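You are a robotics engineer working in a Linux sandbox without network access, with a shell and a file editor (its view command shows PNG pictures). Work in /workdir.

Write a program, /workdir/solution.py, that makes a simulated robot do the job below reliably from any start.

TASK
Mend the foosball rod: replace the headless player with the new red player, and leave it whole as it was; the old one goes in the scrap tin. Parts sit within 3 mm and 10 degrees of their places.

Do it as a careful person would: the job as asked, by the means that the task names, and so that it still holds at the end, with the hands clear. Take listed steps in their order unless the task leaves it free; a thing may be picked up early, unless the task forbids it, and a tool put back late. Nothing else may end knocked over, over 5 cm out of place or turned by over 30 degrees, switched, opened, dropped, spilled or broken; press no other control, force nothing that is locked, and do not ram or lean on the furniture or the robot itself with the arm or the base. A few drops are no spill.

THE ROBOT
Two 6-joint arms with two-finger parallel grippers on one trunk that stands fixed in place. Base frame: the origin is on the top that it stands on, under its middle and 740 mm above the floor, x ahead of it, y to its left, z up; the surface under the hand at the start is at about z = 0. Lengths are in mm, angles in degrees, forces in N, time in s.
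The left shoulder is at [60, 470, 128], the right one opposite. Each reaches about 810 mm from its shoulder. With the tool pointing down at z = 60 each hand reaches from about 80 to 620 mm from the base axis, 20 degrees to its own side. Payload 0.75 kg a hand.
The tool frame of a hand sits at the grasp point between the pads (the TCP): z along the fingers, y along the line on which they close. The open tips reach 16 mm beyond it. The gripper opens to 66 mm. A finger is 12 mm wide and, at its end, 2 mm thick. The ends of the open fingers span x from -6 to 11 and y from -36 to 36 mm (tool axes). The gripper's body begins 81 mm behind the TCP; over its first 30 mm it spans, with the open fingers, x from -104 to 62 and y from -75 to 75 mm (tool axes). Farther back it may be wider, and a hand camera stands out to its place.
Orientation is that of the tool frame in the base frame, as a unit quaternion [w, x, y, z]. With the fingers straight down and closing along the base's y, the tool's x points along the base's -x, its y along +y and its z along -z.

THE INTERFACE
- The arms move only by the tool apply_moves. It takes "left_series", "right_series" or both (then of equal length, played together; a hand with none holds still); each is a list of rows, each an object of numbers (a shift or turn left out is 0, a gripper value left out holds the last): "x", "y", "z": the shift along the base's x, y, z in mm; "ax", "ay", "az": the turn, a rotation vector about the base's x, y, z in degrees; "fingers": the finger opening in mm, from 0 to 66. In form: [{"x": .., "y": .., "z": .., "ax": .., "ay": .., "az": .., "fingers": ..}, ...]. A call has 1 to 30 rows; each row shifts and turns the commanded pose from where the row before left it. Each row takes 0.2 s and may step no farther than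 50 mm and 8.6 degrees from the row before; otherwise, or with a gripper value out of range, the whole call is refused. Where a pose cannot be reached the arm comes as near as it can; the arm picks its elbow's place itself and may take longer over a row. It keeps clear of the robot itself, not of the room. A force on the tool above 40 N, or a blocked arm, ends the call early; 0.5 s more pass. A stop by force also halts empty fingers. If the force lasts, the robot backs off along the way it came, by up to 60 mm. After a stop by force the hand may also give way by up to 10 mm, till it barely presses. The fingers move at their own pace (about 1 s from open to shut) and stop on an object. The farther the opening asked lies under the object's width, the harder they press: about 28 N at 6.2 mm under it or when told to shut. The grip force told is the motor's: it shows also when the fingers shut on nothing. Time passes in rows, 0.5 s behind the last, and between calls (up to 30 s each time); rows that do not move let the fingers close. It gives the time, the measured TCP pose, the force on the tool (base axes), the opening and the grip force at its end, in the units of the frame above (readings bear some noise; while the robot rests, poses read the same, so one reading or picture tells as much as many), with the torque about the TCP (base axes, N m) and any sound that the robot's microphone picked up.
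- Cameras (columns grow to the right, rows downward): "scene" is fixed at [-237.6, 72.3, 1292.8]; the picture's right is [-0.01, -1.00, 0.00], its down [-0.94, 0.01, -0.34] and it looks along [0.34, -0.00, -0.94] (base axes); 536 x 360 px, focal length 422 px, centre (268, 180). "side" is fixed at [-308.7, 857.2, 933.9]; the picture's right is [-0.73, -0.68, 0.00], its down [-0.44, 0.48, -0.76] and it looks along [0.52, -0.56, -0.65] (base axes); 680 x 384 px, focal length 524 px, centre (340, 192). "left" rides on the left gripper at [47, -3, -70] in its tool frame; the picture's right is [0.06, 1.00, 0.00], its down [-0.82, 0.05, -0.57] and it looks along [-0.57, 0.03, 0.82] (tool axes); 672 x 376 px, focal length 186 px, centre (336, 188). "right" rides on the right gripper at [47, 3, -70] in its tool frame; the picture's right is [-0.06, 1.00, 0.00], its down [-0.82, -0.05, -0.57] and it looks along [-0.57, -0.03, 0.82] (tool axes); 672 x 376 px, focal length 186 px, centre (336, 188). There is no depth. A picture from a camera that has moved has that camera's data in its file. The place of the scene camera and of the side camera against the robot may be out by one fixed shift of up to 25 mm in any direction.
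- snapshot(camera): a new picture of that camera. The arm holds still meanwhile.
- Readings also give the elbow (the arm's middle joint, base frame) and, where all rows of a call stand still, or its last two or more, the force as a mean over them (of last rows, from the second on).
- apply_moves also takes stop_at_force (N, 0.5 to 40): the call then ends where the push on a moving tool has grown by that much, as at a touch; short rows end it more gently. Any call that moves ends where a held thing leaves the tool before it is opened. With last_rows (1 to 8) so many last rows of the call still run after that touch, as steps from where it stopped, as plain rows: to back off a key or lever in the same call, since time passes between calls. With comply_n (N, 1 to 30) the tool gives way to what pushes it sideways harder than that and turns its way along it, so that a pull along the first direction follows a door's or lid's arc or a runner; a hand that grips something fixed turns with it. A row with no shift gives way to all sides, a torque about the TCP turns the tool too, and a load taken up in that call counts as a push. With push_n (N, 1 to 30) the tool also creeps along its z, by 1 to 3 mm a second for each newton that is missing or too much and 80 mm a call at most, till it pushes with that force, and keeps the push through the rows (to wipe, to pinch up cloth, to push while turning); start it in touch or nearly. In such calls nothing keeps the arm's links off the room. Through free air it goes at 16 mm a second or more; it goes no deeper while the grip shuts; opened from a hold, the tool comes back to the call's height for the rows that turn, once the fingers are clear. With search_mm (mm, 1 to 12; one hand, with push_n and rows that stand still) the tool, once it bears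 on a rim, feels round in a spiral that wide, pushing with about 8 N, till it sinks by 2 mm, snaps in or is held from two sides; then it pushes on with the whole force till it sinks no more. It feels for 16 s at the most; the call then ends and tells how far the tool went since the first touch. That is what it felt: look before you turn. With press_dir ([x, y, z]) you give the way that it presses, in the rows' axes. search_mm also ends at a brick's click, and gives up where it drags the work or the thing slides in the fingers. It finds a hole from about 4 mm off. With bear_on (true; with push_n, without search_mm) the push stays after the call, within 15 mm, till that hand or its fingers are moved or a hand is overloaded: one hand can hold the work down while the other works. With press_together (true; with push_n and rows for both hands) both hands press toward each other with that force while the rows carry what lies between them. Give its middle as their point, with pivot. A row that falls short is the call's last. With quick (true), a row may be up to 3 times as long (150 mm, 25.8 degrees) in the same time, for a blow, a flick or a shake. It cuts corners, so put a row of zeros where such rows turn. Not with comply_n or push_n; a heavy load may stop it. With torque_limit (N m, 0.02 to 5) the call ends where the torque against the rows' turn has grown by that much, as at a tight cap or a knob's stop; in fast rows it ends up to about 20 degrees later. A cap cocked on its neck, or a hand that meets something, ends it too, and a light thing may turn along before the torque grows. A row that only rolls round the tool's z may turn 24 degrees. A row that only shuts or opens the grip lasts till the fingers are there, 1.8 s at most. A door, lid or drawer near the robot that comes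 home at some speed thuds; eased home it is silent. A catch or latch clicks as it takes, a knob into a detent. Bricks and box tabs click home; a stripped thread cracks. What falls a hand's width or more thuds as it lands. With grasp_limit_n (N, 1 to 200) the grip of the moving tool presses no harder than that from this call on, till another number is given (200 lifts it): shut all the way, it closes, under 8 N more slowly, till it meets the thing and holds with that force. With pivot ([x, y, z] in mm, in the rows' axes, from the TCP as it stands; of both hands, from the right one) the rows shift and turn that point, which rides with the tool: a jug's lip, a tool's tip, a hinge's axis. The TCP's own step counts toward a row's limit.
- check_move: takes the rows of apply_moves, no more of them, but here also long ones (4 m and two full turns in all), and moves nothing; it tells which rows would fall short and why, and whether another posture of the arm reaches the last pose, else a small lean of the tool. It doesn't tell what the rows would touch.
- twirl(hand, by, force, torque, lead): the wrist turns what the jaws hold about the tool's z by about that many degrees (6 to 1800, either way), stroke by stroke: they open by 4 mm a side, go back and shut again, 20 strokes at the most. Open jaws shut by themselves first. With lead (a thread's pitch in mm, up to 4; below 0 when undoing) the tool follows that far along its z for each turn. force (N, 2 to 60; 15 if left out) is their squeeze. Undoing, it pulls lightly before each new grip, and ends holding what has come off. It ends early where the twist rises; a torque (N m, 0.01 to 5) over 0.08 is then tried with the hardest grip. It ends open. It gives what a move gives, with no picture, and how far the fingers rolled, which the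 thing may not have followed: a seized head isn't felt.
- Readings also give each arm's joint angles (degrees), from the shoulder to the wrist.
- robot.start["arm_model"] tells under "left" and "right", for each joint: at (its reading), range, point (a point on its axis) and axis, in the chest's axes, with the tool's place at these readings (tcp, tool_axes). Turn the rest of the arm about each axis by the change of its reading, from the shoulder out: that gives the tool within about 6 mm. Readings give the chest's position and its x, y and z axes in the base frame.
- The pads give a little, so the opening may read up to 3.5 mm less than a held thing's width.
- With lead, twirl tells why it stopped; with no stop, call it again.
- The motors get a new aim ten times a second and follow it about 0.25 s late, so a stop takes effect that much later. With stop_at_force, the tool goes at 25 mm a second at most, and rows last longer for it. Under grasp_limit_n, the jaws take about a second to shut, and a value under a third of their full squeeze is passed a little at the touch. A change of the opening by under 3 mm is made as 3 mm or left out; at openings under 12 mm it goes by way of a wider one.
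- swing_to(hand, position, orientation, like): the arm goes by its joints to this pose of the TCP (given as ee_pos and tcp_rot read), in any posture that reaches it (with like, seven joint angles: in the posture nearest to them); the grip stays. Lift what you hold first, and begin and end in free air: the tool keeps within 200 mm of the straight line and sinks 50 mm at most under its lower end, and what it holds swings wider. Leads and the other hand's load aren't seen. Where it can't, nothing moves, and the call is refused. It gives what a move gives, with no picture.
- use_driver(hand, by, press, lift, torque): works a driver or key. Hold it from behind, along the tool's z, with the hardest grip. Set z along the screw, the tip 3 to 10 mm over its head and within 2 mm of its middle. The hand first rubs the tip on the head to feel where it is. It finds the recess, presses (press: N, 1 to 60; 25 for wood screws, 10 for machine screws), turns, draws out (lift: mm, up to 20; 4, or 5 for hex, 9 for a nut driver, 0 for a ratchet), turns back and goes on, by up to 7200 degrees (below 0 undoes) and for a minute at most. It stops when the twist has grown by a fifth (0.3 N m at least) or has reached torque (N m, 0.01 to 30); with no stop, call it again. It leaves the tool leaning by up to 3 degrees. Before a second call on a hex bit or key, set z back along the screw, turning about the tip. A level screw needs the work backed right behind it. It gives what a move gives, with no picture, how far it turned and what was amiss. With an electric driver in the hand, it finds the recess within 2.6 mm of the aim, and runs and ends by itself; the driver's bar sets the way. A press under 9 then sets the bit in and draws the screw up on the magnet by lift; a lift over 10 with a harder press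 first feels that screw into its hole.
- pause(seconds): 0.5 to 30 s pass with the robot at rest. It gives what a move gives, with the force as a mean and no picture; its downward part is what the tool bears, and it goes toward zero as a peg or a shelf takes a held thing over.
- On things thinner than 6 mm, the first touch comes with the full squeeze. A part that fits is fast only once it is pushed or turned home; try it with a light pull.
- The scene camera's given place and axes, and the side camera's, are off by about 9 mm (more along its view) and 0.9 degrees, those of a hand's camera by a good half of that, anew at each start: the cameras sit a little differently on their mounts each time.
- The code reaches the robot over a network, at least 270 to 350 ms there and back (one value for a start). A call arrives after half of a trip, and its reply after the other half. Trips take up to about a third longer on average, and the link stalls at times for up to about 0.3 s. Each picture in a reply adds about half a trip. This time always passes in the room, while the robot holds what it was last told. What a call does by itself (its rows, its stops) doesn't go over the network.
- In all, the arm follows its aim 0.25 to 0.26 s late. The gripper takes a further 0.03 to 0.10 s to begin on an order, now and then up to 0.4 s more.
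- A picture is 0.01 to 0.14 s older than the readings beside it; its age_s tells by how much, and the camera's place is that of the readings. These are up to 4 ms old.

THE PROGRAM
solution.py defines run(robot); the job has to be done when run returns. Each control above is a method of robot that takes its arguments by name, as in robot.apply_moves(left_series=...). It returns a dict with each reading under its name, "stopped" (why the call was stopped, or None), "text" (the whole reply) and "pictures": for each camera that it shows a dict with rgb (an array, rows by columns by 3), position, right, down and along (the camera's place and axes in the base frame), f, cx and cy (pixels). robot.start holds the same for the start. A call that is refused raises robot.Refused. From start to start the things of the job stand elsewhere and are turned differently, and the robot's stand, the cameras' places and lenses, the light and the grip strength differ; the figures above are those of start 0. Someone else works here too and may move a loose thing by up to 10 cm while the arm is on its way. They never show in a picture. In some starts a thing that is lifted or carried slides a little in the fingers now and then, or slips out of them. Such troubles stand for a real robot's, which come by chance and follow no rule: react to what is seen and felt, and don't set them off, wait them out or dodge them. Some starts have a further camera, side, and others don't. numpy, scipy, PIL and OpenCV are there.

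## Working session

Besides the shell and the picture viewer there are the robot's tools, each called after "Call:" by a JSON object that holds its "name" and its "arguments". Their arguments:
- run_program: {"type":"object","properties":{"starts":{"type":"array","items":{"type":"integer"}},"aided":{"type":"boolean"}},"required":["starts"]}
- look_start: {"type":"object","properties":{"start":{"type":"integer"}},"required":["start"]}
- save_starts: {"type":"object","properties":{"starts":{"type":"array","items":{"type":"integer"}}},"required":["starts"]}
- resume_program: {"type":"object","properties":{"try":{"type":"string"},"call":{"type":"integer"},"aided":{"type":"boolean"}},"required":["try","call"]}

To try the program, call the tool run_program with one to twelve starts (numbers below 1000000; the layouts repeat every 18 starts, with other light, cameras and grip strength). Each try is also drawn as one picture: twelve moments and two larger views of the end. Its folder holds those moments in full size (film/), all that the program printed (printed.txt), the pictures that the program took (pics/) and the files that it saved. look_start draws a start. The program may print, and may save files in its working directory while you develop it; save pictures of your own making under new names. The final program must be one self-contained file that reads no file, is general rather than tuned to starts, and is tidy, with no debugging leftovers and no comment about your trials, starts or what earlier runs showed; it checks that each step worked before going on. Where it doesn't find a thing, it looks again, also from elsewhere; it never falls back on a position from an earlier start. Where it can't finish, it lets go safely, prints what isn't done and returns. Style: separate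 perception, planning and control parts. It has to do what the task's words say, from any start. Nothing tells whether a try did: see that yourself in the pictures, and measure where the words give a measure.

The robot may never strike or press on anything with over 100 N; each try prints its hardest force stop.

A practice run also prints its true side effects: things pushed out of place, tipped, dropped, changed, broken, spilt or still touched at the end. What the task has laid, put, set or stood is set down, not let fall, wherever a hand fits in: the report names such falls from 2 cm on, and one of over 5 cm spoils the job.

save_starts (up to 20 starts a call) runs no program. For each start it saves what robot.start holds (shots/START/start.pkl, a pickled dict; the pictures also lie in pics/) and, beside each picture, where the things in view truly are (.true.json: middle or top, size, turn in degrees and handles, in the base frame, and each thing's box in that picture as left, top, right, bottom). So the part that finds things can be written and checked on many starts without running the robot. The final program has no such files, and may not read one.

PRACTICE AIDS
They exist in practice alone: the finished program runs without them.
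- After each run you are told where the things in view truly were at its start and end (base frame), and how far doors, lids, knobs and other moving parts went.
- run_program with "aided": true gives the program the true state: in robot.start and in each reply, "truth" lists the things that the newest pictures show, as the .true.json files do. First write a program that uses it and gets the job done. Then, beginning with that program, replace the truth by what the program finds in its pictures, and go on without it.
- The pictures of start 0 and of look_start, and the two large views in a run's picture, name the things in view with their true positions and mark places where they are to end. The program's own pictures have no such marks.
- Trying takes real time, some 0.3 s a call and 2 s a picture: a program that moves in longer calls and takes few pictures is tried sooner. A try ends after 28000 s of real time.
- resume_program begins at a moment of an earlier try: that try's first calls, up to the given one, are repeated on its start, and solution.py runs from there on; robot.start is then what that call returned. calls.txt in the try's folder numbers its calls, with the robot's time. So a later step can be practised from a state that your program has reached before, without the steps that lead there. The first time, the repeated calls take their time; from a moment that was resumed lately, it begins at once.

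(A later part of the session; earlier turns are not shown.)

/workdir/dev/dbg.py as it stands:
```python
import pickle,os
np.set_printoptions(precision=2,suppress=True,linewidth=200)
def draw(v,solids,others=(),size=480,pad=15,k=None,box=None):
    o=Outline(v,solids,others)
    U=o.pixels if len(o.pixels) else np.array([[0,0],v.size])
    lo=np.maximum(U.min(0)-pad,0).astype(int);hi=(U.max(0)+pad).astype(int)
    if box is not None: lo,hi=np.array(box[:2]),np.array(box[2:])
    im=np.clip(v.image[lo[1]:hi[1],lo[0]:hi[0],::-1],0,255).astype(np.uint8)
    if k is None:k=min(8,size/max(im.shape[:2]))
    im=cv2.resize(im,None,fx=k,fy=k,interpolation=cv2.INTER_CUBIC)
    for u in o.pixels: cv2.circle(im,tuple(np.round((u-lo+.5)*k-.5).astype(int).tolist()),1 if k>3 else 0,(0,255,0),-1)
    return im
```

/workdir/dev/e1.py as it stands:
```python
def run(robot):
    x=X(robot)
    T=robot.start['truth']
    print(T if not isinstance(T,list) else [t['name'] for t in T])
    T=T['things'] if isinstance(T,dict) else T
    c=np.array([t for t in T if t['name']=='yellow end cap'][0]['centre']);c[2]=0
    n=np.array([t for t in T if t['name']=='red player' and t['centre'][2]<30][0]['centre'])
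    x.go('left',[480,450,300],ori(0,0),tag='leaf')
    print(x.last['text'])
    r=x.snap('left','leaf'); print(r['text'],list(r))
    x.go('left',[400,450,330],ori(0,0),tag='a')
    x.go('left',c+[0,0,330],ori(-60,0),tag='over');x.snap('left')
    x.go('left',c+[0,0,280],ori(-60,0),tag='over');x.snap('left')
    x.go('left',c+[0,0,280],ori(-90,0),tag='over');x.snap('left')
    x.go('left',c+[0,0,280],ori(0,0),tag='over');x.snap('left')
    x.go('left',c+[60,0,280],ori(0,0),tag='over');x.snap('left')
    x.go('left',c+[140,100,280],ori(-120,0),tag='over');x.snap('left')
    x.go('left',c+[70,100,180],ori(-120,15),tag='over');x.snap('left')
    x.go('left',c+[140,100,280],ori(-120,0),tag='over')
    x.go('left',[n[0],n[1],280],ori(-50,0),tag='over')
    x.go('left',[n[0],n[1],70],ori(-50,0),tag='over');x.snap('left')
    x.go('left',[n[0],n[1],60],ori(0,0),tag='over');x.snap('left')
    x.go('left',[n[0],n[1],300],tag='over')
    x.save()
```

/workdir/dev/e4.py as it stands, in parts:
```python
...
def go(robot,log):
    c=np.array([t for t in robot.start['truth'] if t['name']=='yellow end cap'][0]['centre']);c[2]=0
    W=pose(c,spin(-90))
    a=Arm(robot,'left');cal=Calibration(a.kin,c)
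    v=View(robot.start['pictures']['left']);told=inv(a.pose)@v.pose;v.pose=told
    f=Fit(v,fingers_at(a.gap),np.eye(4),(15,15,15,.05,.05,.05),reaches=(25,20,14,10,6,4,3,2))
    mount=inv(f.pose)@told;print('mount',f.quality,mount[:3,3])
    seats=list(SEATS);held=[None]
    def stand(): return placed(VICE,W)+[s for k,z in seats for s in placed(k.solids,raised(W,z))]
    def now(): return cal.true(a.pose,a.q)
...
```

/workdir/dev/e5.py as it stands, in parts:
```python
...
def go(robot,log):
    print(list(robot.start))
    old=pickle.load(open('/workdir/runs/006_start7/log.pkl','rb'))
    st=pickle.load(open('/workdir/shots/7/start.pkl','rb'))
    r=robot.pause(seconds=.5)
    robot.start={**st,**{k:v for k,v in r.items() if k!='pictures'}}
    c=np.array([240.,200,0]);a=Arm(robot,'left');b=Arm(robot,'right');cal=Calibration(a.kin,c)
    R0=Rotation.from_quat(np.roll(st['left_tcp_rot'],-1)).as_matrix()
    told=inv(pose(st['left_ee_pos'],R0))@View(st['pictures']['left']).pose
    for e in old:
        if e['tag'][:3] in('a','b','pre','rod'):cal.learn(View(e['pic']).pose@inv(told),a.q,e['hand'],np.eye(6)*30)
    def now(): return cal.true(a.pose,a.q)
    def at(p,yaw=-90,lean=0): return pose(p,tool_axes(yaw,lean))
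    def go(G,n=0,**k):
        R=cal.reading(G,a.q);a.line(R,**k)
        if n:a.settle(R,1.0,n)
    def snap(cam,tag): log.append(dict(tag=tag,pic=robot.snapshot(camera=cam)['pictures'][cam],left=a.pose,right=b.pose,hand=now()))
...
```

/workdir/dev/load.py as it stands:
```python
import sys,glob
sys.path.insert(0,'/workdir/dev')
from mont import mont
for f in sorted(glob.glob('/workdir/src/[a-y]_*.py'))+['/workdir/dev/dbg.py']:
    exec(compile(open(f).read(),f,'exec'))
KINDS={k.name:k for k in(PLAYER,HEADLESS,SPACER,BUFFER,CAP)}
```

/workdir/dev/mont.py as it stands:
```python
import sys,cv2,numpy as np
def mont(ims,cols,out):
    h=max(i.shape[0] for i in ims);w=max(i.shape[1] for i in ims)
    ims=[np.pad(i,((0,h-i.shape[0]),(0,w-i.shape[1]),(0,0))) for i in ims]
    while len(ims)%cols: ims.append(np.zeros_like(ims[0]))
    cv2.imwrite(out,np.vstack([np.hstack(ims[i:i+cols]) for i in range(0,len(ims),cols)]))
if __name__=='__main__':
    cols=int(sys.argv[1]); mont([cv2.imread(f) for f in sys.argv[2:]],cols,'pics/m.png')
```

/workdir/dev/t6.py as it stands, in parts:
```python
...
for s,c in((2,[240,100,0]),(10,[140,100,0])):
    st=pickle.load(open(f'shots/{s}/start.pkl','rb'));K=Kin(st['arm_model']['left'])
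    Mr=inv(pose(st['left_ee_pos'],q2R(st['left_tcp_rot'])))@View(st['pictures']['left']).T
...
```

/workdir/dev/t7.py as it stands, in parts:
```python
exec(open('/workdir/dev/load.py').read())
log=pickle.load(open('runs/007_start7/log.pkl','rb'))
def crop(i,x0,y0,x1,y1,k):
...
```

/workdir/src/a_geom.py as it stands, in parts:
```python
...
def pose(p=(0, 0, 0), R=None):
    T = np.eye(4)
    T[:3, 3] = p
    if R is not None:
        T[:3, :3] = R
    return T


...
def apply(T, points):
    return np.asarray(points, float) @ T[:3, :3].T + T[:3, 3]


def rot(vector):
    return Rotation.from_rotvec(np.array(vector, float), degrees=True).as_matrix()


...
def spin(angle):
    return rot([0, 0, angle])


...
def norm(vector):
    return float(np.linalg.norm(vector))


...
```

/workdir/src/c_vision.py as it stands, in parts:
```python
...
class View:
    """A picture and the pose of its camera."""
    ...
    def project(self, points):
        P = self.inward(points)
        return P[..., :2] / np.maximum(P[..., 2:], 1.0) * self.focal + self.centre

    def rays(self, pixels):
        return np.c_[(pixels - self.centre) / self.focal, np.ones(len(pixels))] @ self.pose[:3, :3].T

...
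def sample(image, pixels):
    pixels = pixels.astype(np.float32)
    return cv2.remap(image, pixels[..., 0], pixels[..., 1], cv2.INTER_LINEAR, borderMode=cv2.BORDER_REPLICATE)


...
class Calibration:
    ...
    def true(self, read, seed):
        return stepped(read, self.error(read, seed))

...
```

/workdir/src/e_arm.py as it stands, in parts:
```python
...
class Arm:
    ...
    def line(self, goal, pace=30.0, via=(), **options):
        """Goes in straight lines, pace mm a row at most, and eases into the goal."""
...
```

View /workdir/pics/m.png

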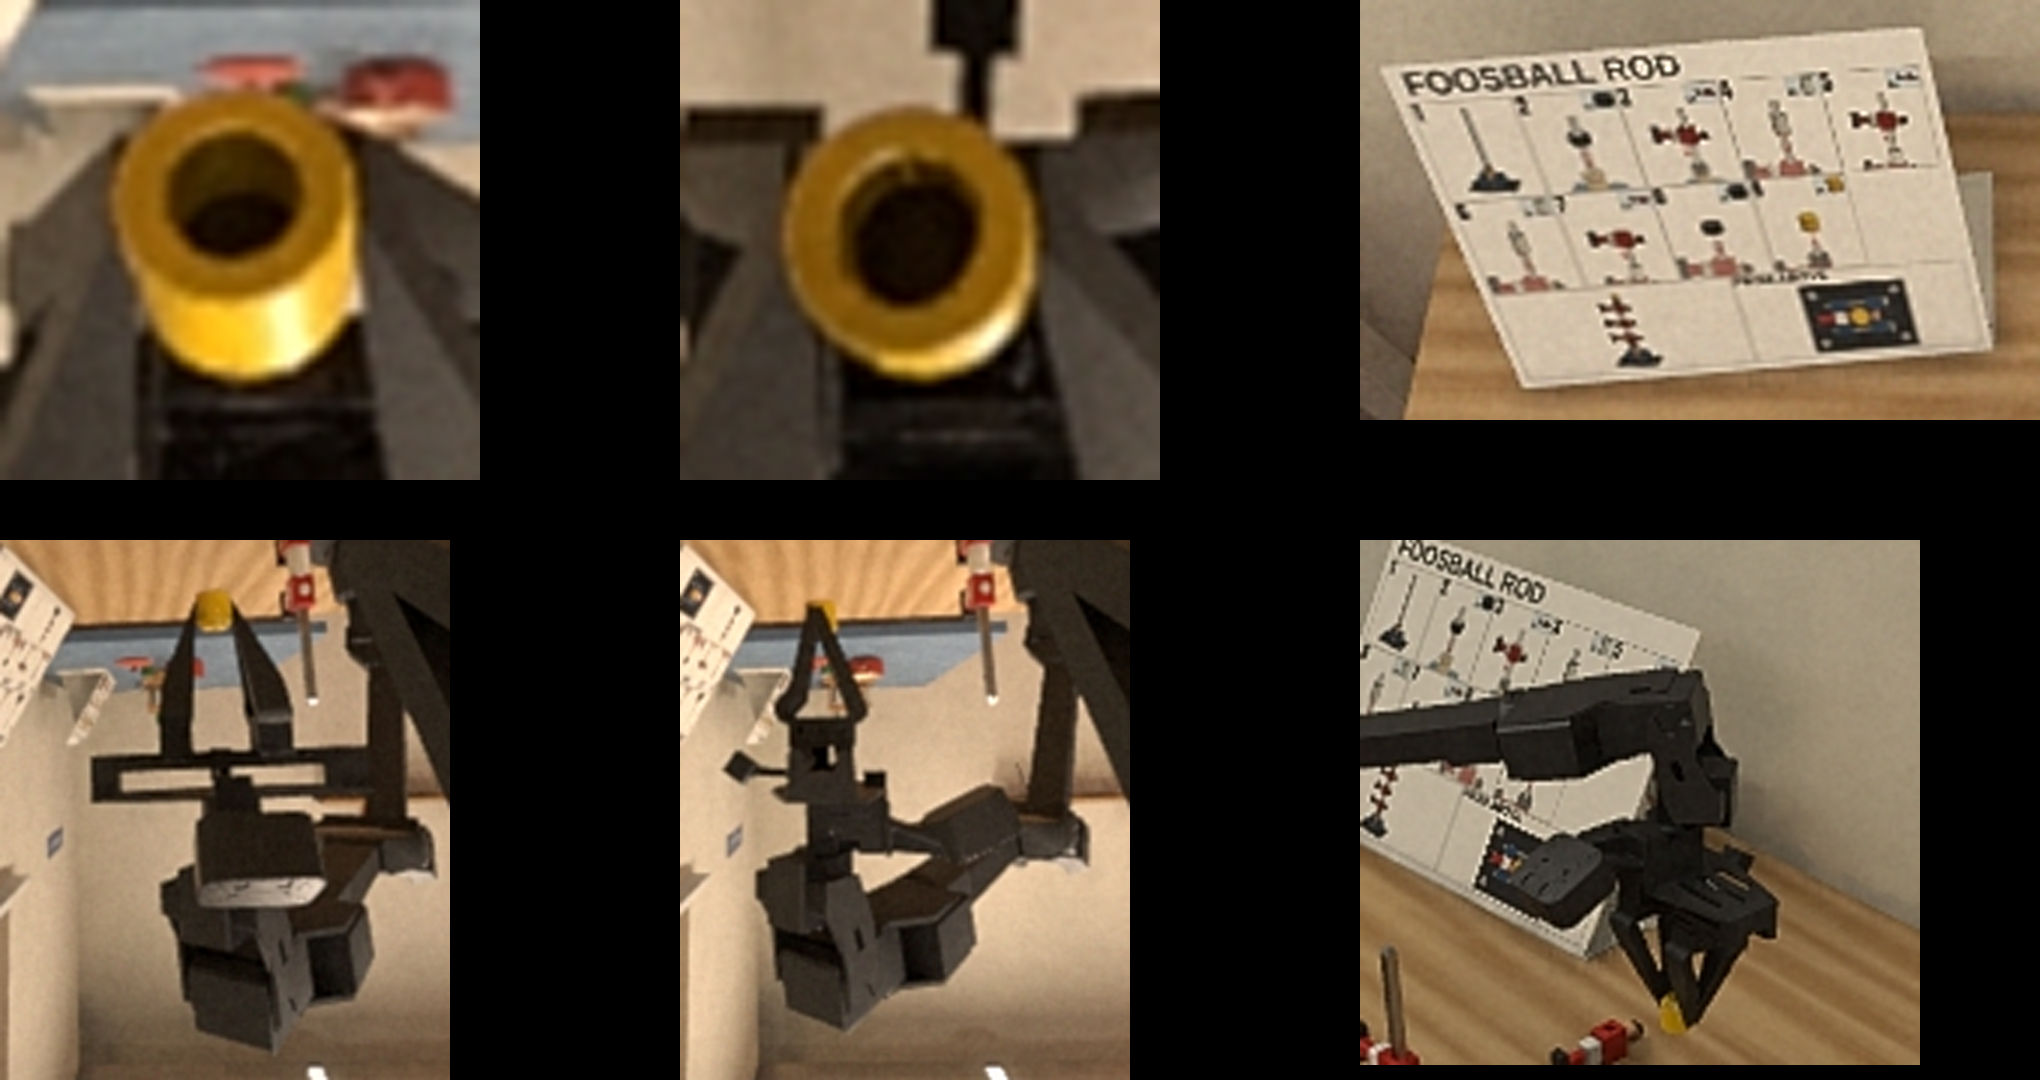

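```bash
cd /workdir && ls -la --time-style=full-iso runs/003_start2 runs/003_start10 | head -40; cat > dev/t8.py <<'E'
exec(open('/workdir/dev/load.py').read())
log=pickle.load(open('runs/006_start7/log.pkl','rb'))
print([e['tag'] for e in log])
ims=[]
for n in range(4):
  for t in ('grip','off','above','low','left'):
    e=[e for e in log if e['tag']==t+str(n)][0]
    ims.append(cv2.resize(e['pic']['rgb'][110:260,276:396,::-1],None,fx=3,fy=3,interpolation=cv2.INTER_CUBIC))
mont(ims,5,'pics/m.png')
E
python3 dev/t8.py
```

```text
runs/003_start10:
total 49840
drwxr-xr-x 4 agent agent     4096 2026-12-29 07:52:47.551503972 +0000 .
drwxr-xr-x 9 agent agent     4096 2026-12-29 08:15:24.411443037 +0000 ..
-rw-r--r-- 1 agent agent     2593 1970-01-01 00:00:00.000000000 +0000 calls.txt
drwxr-xr-x 2 agent agent     4096 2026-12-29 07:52:47.515503973 +0000 film
-rw-r--r-- 1 agent agent  1511712 1970-01-01 00:00:00.000000000 +0000 film.png
-rw-r--r-- 1 agent agent 49485157 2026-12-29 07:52:40.243504300 +0000 log.pkl
drwxr-xr-x 2 agent agent     4096 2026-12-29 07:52:40.130947527 +0000 pics
-rw-r--r-- 1 agent agent     7917 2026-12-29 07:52:39.319504341 +0000 printed.txt
-rw-r--r-- 1 agent agent     3233 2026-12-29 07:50:06.021049569 +0000 solution.py

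runs/003_start2:
total 49688
drwxr-xr-x 4 agent agent     4096 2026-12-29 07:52:51.371503800 +0000 .
drwxr-xr-x 9 agent agent     4096 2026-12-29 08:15:24.411443037 +0000 ..
-rw-r--r-- 1 agent agent     2590 1970-01-01 00:00:00.000000000 +0000 calls.txt
drwxr-xr-x 2 agent agent     4096 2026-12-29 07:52:51.339503802 +0000 film
-rw-r--r-- 1 agent agent  1363162 1970-01-01 00:00:00.000000000 +0000 film.png
-rw-r--r-- 1 agent agent 49483742 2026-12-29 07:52:37.043504444 +0000 log.pkl
drwxr-xr-x 2 agent agent     4096 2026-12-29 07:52:36.850882902 +0000 pics
-rw-r--r-- 1 agent agent     8031 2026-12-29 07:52:36.071504487 +0000 printed.txt
-rw-r--r-- 1 agent agent     3233 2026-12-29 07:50:04.828956829 +0000 solution.py
['a', 'b', 'b', 'b', 'pre0', 'grip0', 'off0', 'above0', 'low0', 'down0', 'left0', 'rod0', 'pre1', 'grip1', 'off1', 'above1', 'low1', 'down1', 'left1', 'rod1', 'pre2', 'grip2', 'off2', 'above2', 'low2', 'down2', 'left2', 'rod2', 'pre3', 'grip3', 'off3', 'above3', 'low3', 'down3', 'left3', 'rod3', 'rod', 'rod', 'rod']
```

View /workdir/pics/m.png

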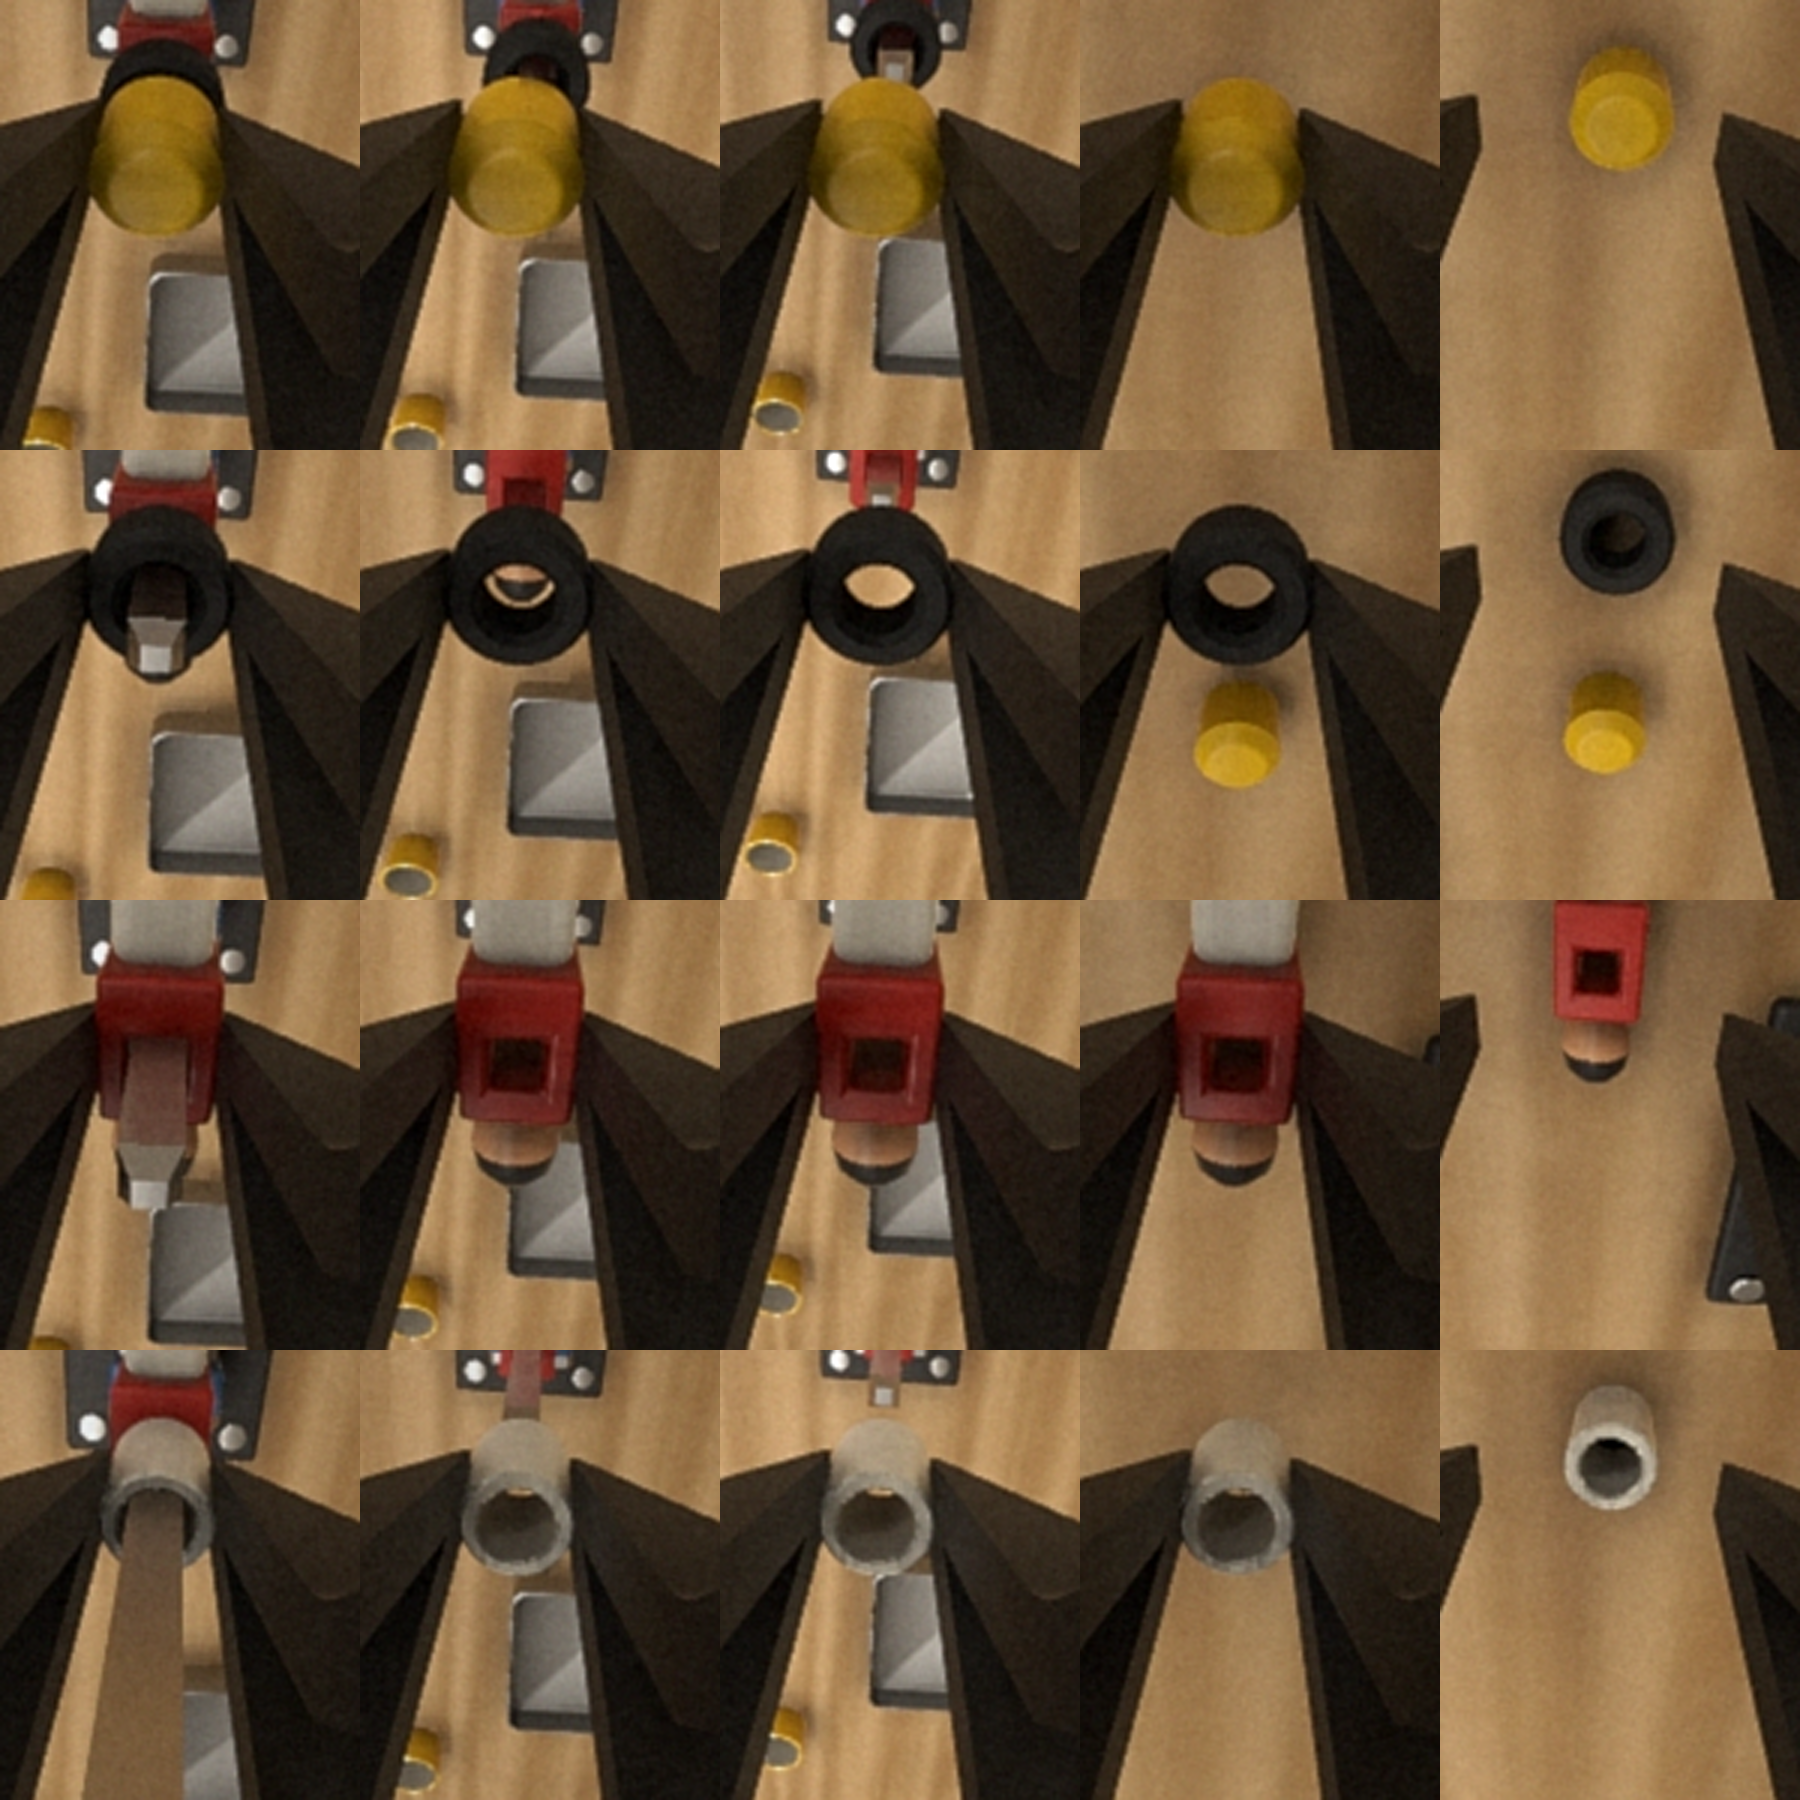

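```bash
cd /workdir && cat > dev/t9.py <<'E'
exec(open('/workdir/dev/load.py').read())
import json
ims=[]
for s in range(18):
    st=pickle.load(open(f'shots/{s}/start.pkl','rb'))
    th={}
    for f in glob.glob(f'shots/{s}/pics/*.true.json'):
        for t in json.load(open(f))['things']:
            th[(t['name'],tuple(t.get('centre',t.get('top'))))]=t
    cap=[t for t in th.values() if t['name']=='yellow end cap'][0]['centre']
    new=[t for t in th.values() if t['name']=='red player' and t['centre'][2]<30]
    print(s,cap,[(t['centre'],t['yaw']) for t in new],list(st['pictures']),np.round(st['left_ee_pos']),np.round(st['right_ee_pos']))
    v=View(st['pictures']['scene'])
    xs,ys=np.meshgrid(np.arange(750,-150,-2.5),np.arange(750,-450,-2.5),indexing='ij')
    U=v.project(np.dstack([xs,ys,0*xs]))
    im=np.clip(sample(v.image,U),0,255).astype(np.uint8)[:,:,::-1].copy()
    px=lambda p:(int((750-p[1])/2.5),int((750-p[0])/2.5))
    cv2.circle(im,px(cap),3,(0,255,0),-1)
    for t in new:
        T=pose(t['centre'],spin(t['yaw']))
        cv2.polylines(im,[np.array([px(p) for p in apply(T,[[116,40,0],[116,-40,0],[30,-40,0],[30,-75,0],[-50,-75,0],[-50,75,0],[30,75,0],[30,40,0]])])],True,(255,0,0),1)
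    cv2.putText(im,str(s),(5,20),0,.7,(0,255,255),2)
    ims.append(im)
mont(ims[:9],3,'pics/m.png');mont(ims[9:],3,'pics/m2.png')
E
python3 dev/t9.py
```

```text
0 [140.0, 100.0, 238.0] [([145.0, 238.0, 14.0], 155.0)] ['scene', 'right', 'left', 'side'] [300. 470. 326.] [ 301. -470.  326.]
1 [240.0, 200.0, 238.0] [([340.0, 225.0, 14.0], 74.0)] ['scene', 'right', 'left', 'side'] [278. 404. 402.] [ 300. -470.  326.]
2 [240.0, 100.0, 238.0] [([190.0, -19.0, 14.0], 160.0)] ['scene', 'right', 'left', 'side'] [300. 470. 326.] [ 301. -470.  326.]
3 [140.0, 100.0, 238.0] [([260.0, 76.0, 14.0], -51.0)] ['scene', 'right', 'left', 'side'] [262. 238. 400.] [ 300. -470.  326.]
4 [240.0, 150.0, 238.0] [([96.0, 177.0, 14.0], -19.0)] ['scene', 'right', 'left', 'side'] [291. 302. 402.] [ 301. -470.  326.]
5 [240.0, 100.0, 238.0] [([276.0, 203.0, 14.0], 30.0)] ['scene', 'right', 'left', 'side'] [300. 471. 326.] [ 300. -470.  326.]
6 [240.0, 200.0, 238.0] [([222.0, 316.0, 14.0], 38.0)] ['scene', 'right', 'left', 'side'] [288. 360. 402.] [ 300. -470.  327.]
7 [240.0, 200.0, 238.0] [([477.0, 293.0, 14.0], 1.0)] ['scene', 'right', 'left', 'side'] [280. 312. 401.] [ 301. -470.  326.]
8 [240.0, 200.0, 238.0] [([153.0, 335.0, 14.0], 173.0)] ['scene', 'right', 'left', 'side'] [290. 370. 402.] [ 300. -470.  326.]
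9 [240.0, 100.0, 238.0] [([221.0, 358.0, 14.0], -156.0)] ['scene', 'right', 'left', 'side'] [300. 470. 326.] [ 300. -470.  326.]
10 [140.0, 100.0, 238.0] [([260.0, 50.0, 14.0], 36.0)] ['scene', 'right', 'left', 'side'] [263. 326. 402.] [ 301. -470.  326.]
11 [240.0, 200.0, 238.0] [([301.0, 310.0, 14.0], -106.0)] ['scene', 'right', 'left', 'side'] [248. 338. 402.] [ 301. -470.  326.]
12 [140.0, 100.0, 238.0] [([103.0, 311.0, 14.0], 38.0)] ['scene', 'right', 'left', 'side'] [269. 320. 402.] [ 301. -470.  326.]
13 [240.0, 200.0, 238.0] [([50.0, 291.0, 14.0], -69.0)] ['scene', 'right', 'left', 'side'] [265. 325. 402.] [ 300. -470.  326.]
14 [240.0, 200.0, 238.0] [([411.0, 429.0, 14.0], -76.0)] ['scene', 'right', 'left', 'side'] [265. 324. 402.] [ 300. -470.  326.]
15 [140.0, 100.0, 238.0] [([114.0, 255.0, 14.0], -50.0)] ['scene', 'right', 'left', 'side'] [286. 306. 401.] [ 300. -470.  326.]
16 [190.0, 150.0, 238.0] [([243.0, 29.0, 14.0], 78.0)] ['scene', 'right', 'left', 'side'] [270. 321. 402.] [ 300. -470.  326.]
17 [240.0, 200.0, 238.0] [([215.0, 297.0, 14.0], -25.0)] ['scene', 'right', 'left', 'side'] [257. 331. 402.] [ 300. -470.  326.]
```

View /workdir/pics/m.png

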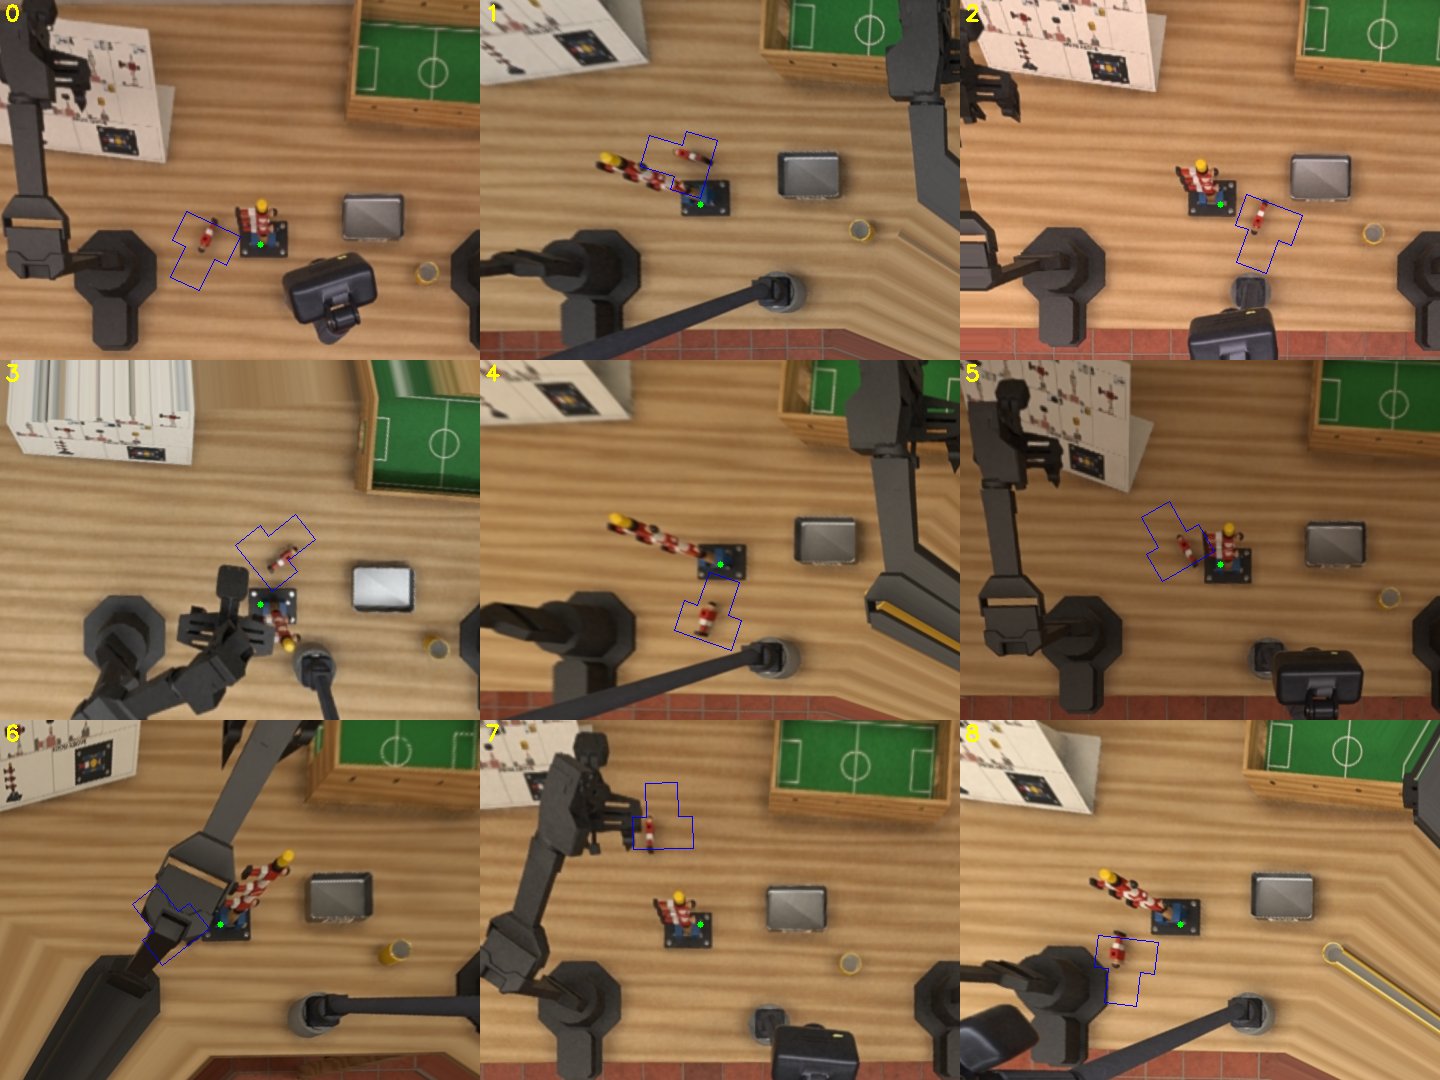

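View /workdir/pics/m2.png

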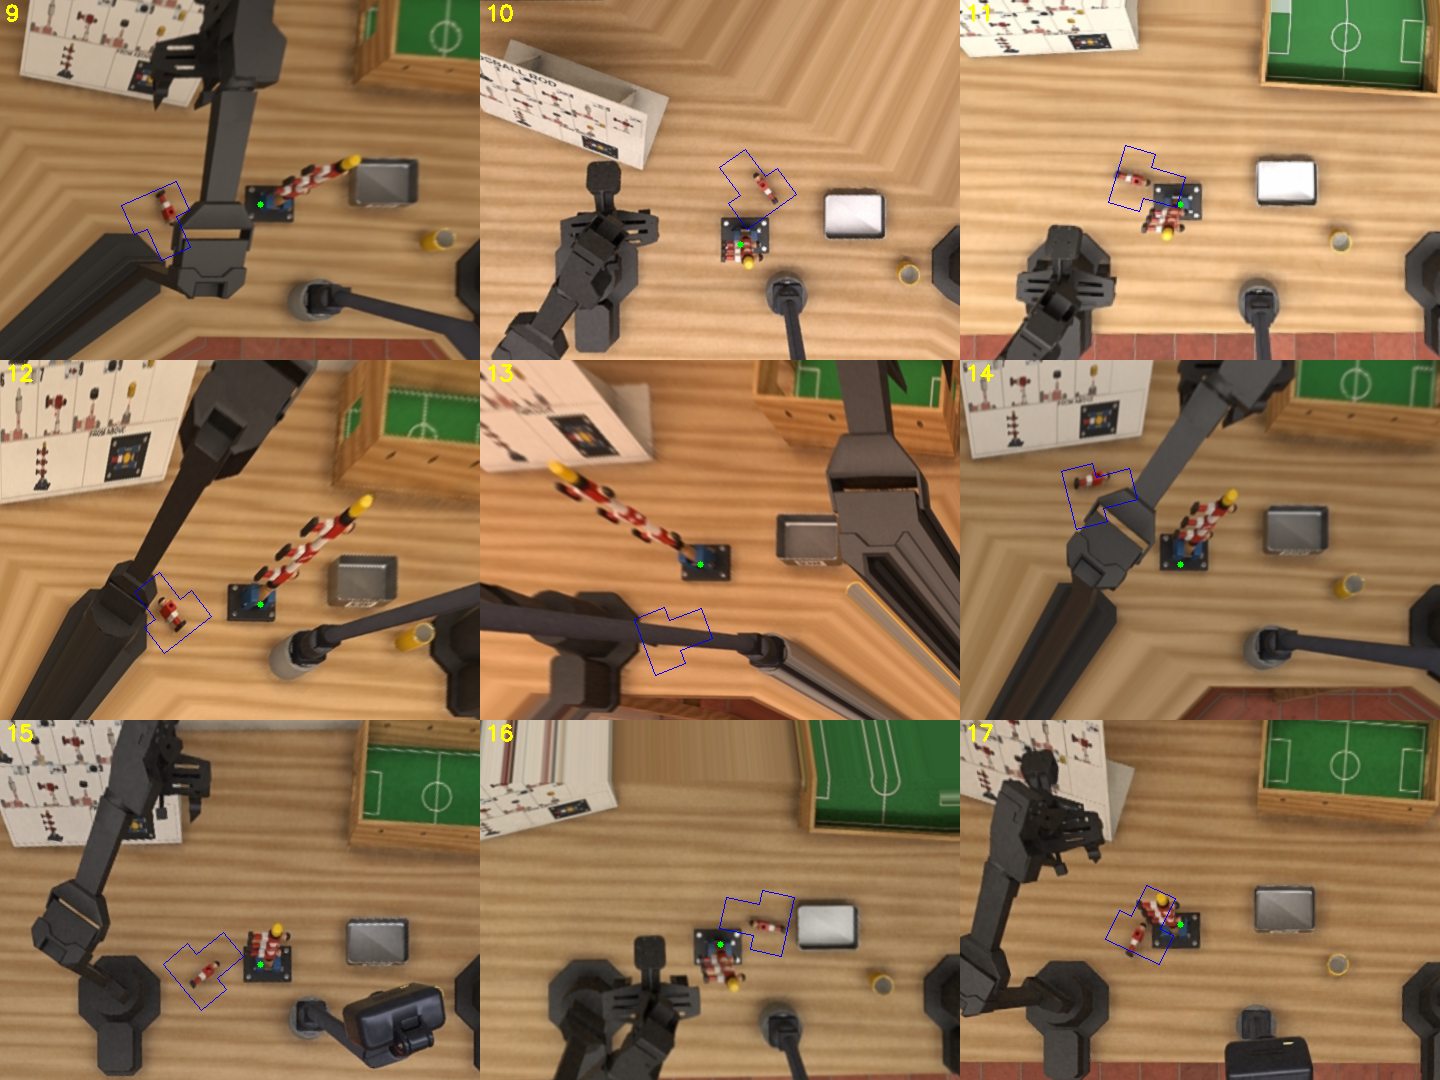

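```bash
cd /workdir && cat > dev/t10.py <<'E'
exec(open('/workdir/dev/load.py').read())
log=pickle.load(open('runs/007_start7/log.pkl','rb'))
ims=[]
for i,plane,tip in ((4,'y',(361.5,186)),(5,'x',(336.5,182))):
    e=log[i];v=View(e['pic']);G=e['hand']
    # rotate camera so that the tip lands on the seen tip
    im=v.image
    yy=(im[:,:,2]<0.35*im[:,:,1])&(im[:,:,1]>.65*im[:,:,0])&(im[:,:,0]>90)
    yy[:160]=0;yy[200:]=0;yy[:,:320]=0;yy[:,380:]=0
    ys,xs=np.nonzero(yy);c=np.array([xs.mean(),ys.mean()]);print(c,v.project(apply(G,[[0,0,8]])))
    a=v.rays(c[None])[0];b=apply(G,[[0,0,8]])[0]-v.pose[:3,3];a/=norm(a);b/=norm(b)
    v.pose[:3,:3]=rot(np.degrees(np.cross(a,b)))@v.pose[:3,:3]
    k=6;lo=np.array([285,165]);hi=np.array([445,335])
    o=cv2.resize(np.clip((im[lo[1]:hi[1],lo[0]:hi[0],::-1]/255)**.6*255,0,255).astype(np.uint8),None,fx=k,fy=k,interpolation=cv2.INTER_CUBIC)
    P=lambda p:tuple(((v.project(apply(G,[p]))[0]-lo+.5)*k).astype(int).tolist())
    f=(lambda s,z:[s,0,z]) if plane=='x' else (lambda s,z:[0,s,z])
    for s in range(-120,81,20):
        cv2.line(o,P(f(s,20)),P(f(s,-240)),(0,255,0) if s else (0,0,255),1);cv2.putText(o,str(s),P(f(s,20)),0,.4,(255,0,0),1)
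    for z in range(20,-241,-20):
        cv2.line(o,P(f(-120,z)),P(f(80,z)),(0,255,0) if z else (0,0,255),1);cv2.putText(o,str(z),P(f(80,z)),0,.4,(255,0,0),1)
    ims.append(o)
mont(ims,2,'pics/m.png')
E
python3 dev/t10.py
```

```text
[361.37 182.53] [[360.97 176.01]]
[338.77 183.41] [[335.39 179.03]]
```

View /workdir/pics/m.png

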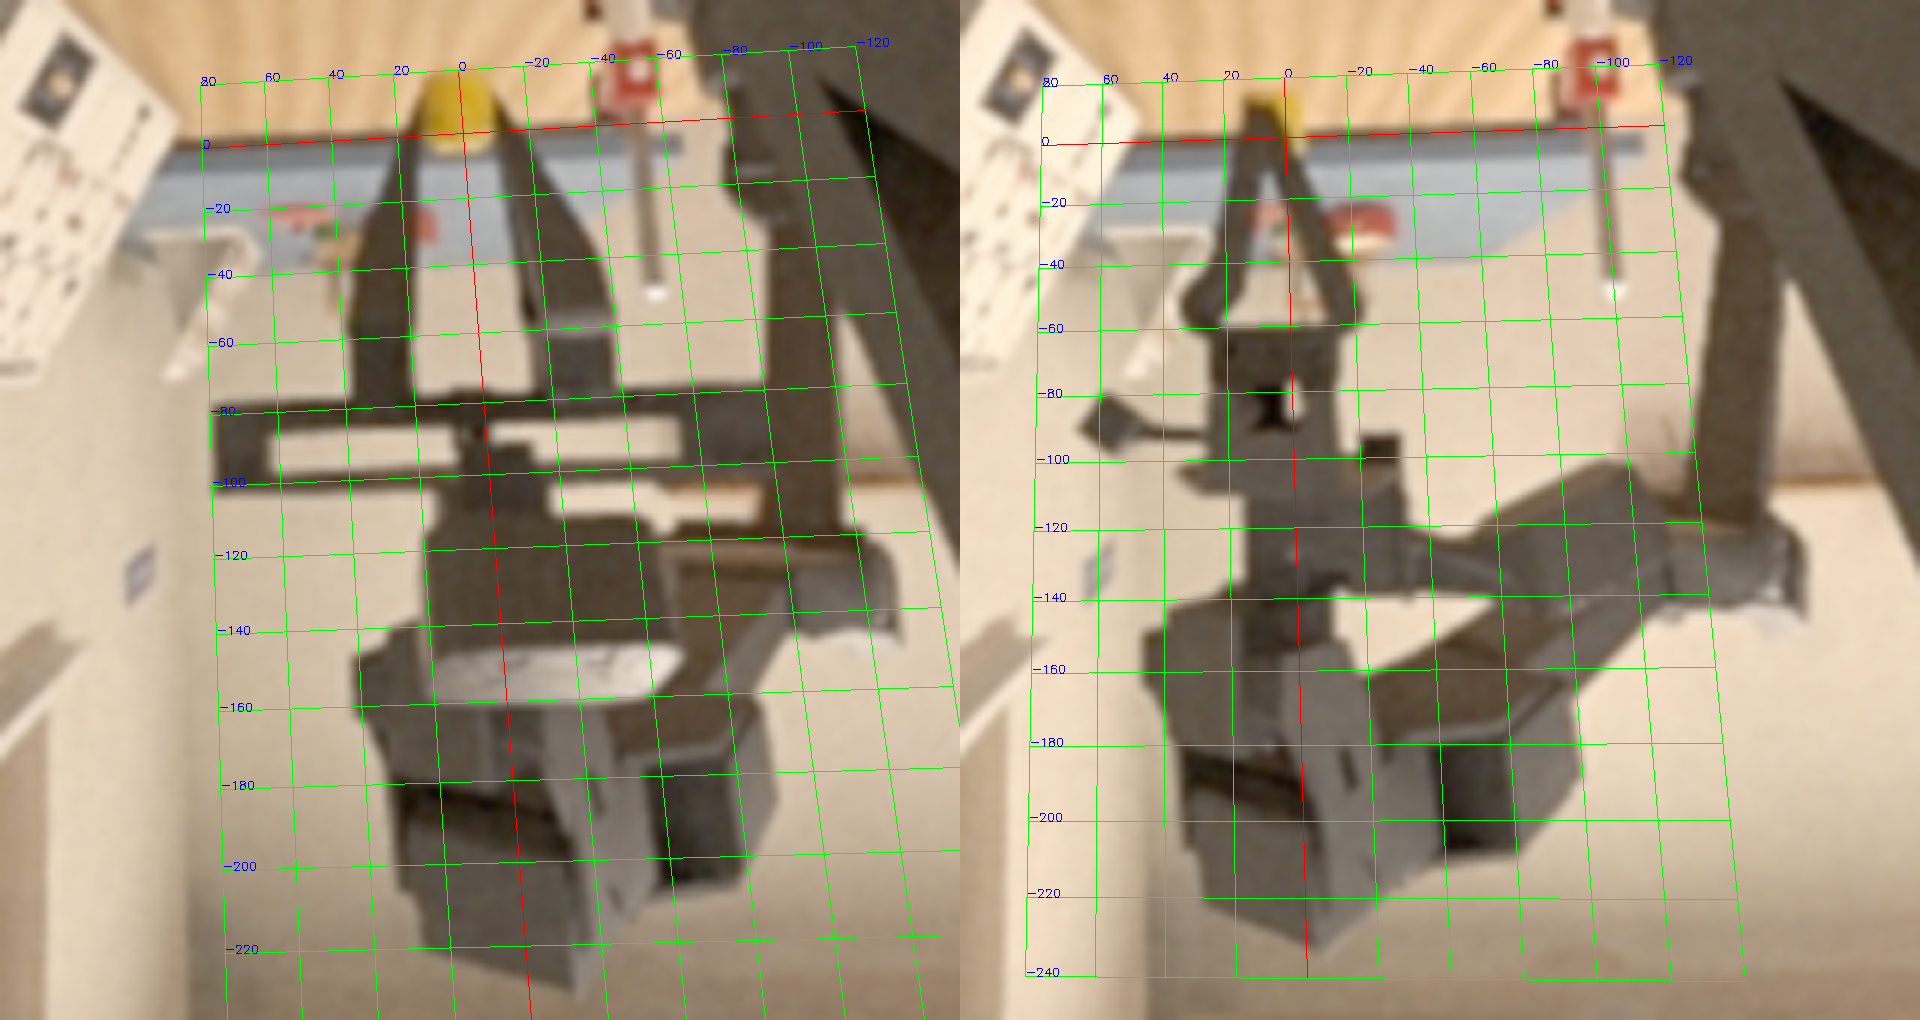

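Call:
{"name": "save_starts", "arguments": {"starts": [18,19,20,21,22,23,24,25,26,27,28,29,30,31,32,33,34,35,36,37]}}

```text
shots/18: start.pkl, pics/000_scene.true.json, pics/000_right.true.json, pics/000_left.true.json, pics/000_side.true.json
shots/19: start.pkl, pics/000_scene.true.json, pics/000_right.true.json, pics/000_left.true.json, pics/000_side.true.json
shots/20: start.pkl, pics/000_scene.true.json, pics/000_right.true.json, pics/000_left.true.json, pics/000_side.true.json
shots/21: start.pkl, pics/000_scene.true.json, pics/000_right.true.json, pics/000_left.true.json, pics/000_side.true.json
shots/22: start.pkl, pics/000_scene.true.json, pics/000_right.true.json, pics/000_left.true.json, pics/000_side.true.json
shots/23: start.pkl, pics/000_scene.true.json, pics/000_right.true.json, pics/000_left.true.json, pics/000_side.true.json
shots/24: start.pkl, pics/000_scene.true.json, pics/000_right.true.json, pics/000_left.true.json, pics/000_side.true.json
shots/25: start.pkl, pics/000_scene.true.json, pics/000_right.true.json, pics/000_left.true.json, pics/000_side.true.json
shots/26: start.pkl, pics/000_scene.true.json, pics/000_right.true.json, pics/000_left.true.json, pics/000_side.true.json
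shots/27: start.pkl, pics/000_scene.true.json, pics/000_right.true.json, pics/000_left.true.json, pics/000_side.true.json
shots/28: start.pkl, pics/000_scene.true.json, pics/000_right.true.json, pics/000_left.true.json, pics/000_side.true.json
shots/29: start.pkl, pics/000_scene.true.json, pics/000_right.true.json, pics/000_left.true.json, pics/000_side.true.json
shots/30: start.pkl, pics/000_scene.true.json, pics/000_right.true.json, pics/000_left.true.json, pics/000_side.true.json
shots/31: start.pkl, pics/000_scene.true.json, pics/000_right.true.json, pics/000_left.true.json, pics/000_side.true.json
shots/32: start.pkl, pics/000_scene.true.json, pics/000_right.true.json, pics/000_left.true.json, pics/000_side.true.json
shots/33: start.pkl, pics/000_scene.true.json, pics/000_right.true.json, pics/000_left.true.json, pics/000_side.true.json
shots/34: start.pkl, pics/000_scene.true.json, pics/000_right.true.json, pics/000_left.true.json, pics/000_side.true.json
shots/35: start.pkl, pics/000_scene.true.json, pics/000_right.true.json, pics/000_left.true.json, pics/000_side.true.json
shots/36: start.pkl, pics/000_scene.true.json, pics/000_right.true.json, pics/000_left.true.json, pics/000_side.true.json
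shots/37: start.pkl, pics/000_scene.true.json, pics/000_right.true.json, pics/000_left.true.json, pics/000_side.true.json
```

Call:
{"name": "save_starts", "arguments": {"starts": [38,39,40,41,42,43,44,45,46,47,48,49,50,51,52,53,54,55,56,57]}}

```text
shots/38: start.pkl, pics/000_scene.true.json, pics/000_right.true.json, pics/000_left.true.json, pics/000_side.true.json
shots/39: start.pkl, pics/000_scene.true.json, pics/000_right.true.json, pics/000_left.true.json, pics/000_side.true.json
shots/40: start.pkl, pics/000_scene.true.json, pics/000_right.true.json, pics/000_left.true.json, pics/000_side.true.json
shots/41: start.pkl, pics/000_scene.true.json, pics/000_right.true.json, pics/000_left.true.json, pics/000_side.true.json
shots/42: start.pkl, pics/000_scene.true.json, pics/000_right.true.json, pics/000_left.true.json, pics/000_side.true.json
shots/43: start.pkl, pics/000_scene.true.json, pics/000_right.true.json, pics/000_left.true.json, pics/000_side.true.json
shots/44: start.pkl, pics/000_scene.true.json, pics/000_right.true.json, pics/000_left.true.json, pics/000_side.true.json
shots/45: start.pkl, pics/000_scene.true.json, pics/000_right.true.json, pics/000_left.true.json, pics/000_side.true.json
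shots/46: start.pkl, pics/000_scene.true.json, pics/000_right.true.json, pics/000_left.true.json, pics/000_side.true.json
shots/47: start.pkl, pics/000_scene.true.json, pics/000_right.true.json, pics/000_left.true.json, pics/000_side.true.json
shots/48: start.pkl, pics/000_scene.true.json, pics/000_right.true.json, pics/000_left.true.json, pics/000_side.true.json
shots/49: start.pkl, pics/000_scene.true.json, pics/000_right.true.json, pics/000_left.true.json, pics/000_side.true.json
shots/50: start.pkl, pics/000_scene.true.json, pics/000_right.true.json, pics/000_left.true.json, pics/000_side.true.json
shots/51: start.pkl, pics/000_scene.true.json, pics/000_right.true.json, pics/000_left.true.json, pics/000_side.true.json
shots/52: start.pkl, pics/000_scene.true.json, pics/000_right.true.json, pics/000_left.true.json, pics/000_side.true.json
shots/53: start.pkl, pics/000_scene.true.json, pics/000_right.true.json, pics/000_left.true.json, pics/000_side.true.json
shots/54: start.pkl, pics/000_scene.true.json, pics/000_right.true.json, pics/000_left.true.json, pics/000_side.true.json
shots/55: start.pkl, pics/000_scene.true.json, pics/000_right.true.json, pics/000_left.true.json, pics/000_side.true.json
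shots/56: start.pkl, pics/000_scene.true.json, pics/000_right.true.json, pics/000_left.true.json, pics/000_side.true.json
shots/57: start.pkl, pics/000_scene.true.json, pics/000_right.true.json, pics/000_left.true.json, pics/000_side.true.json
```

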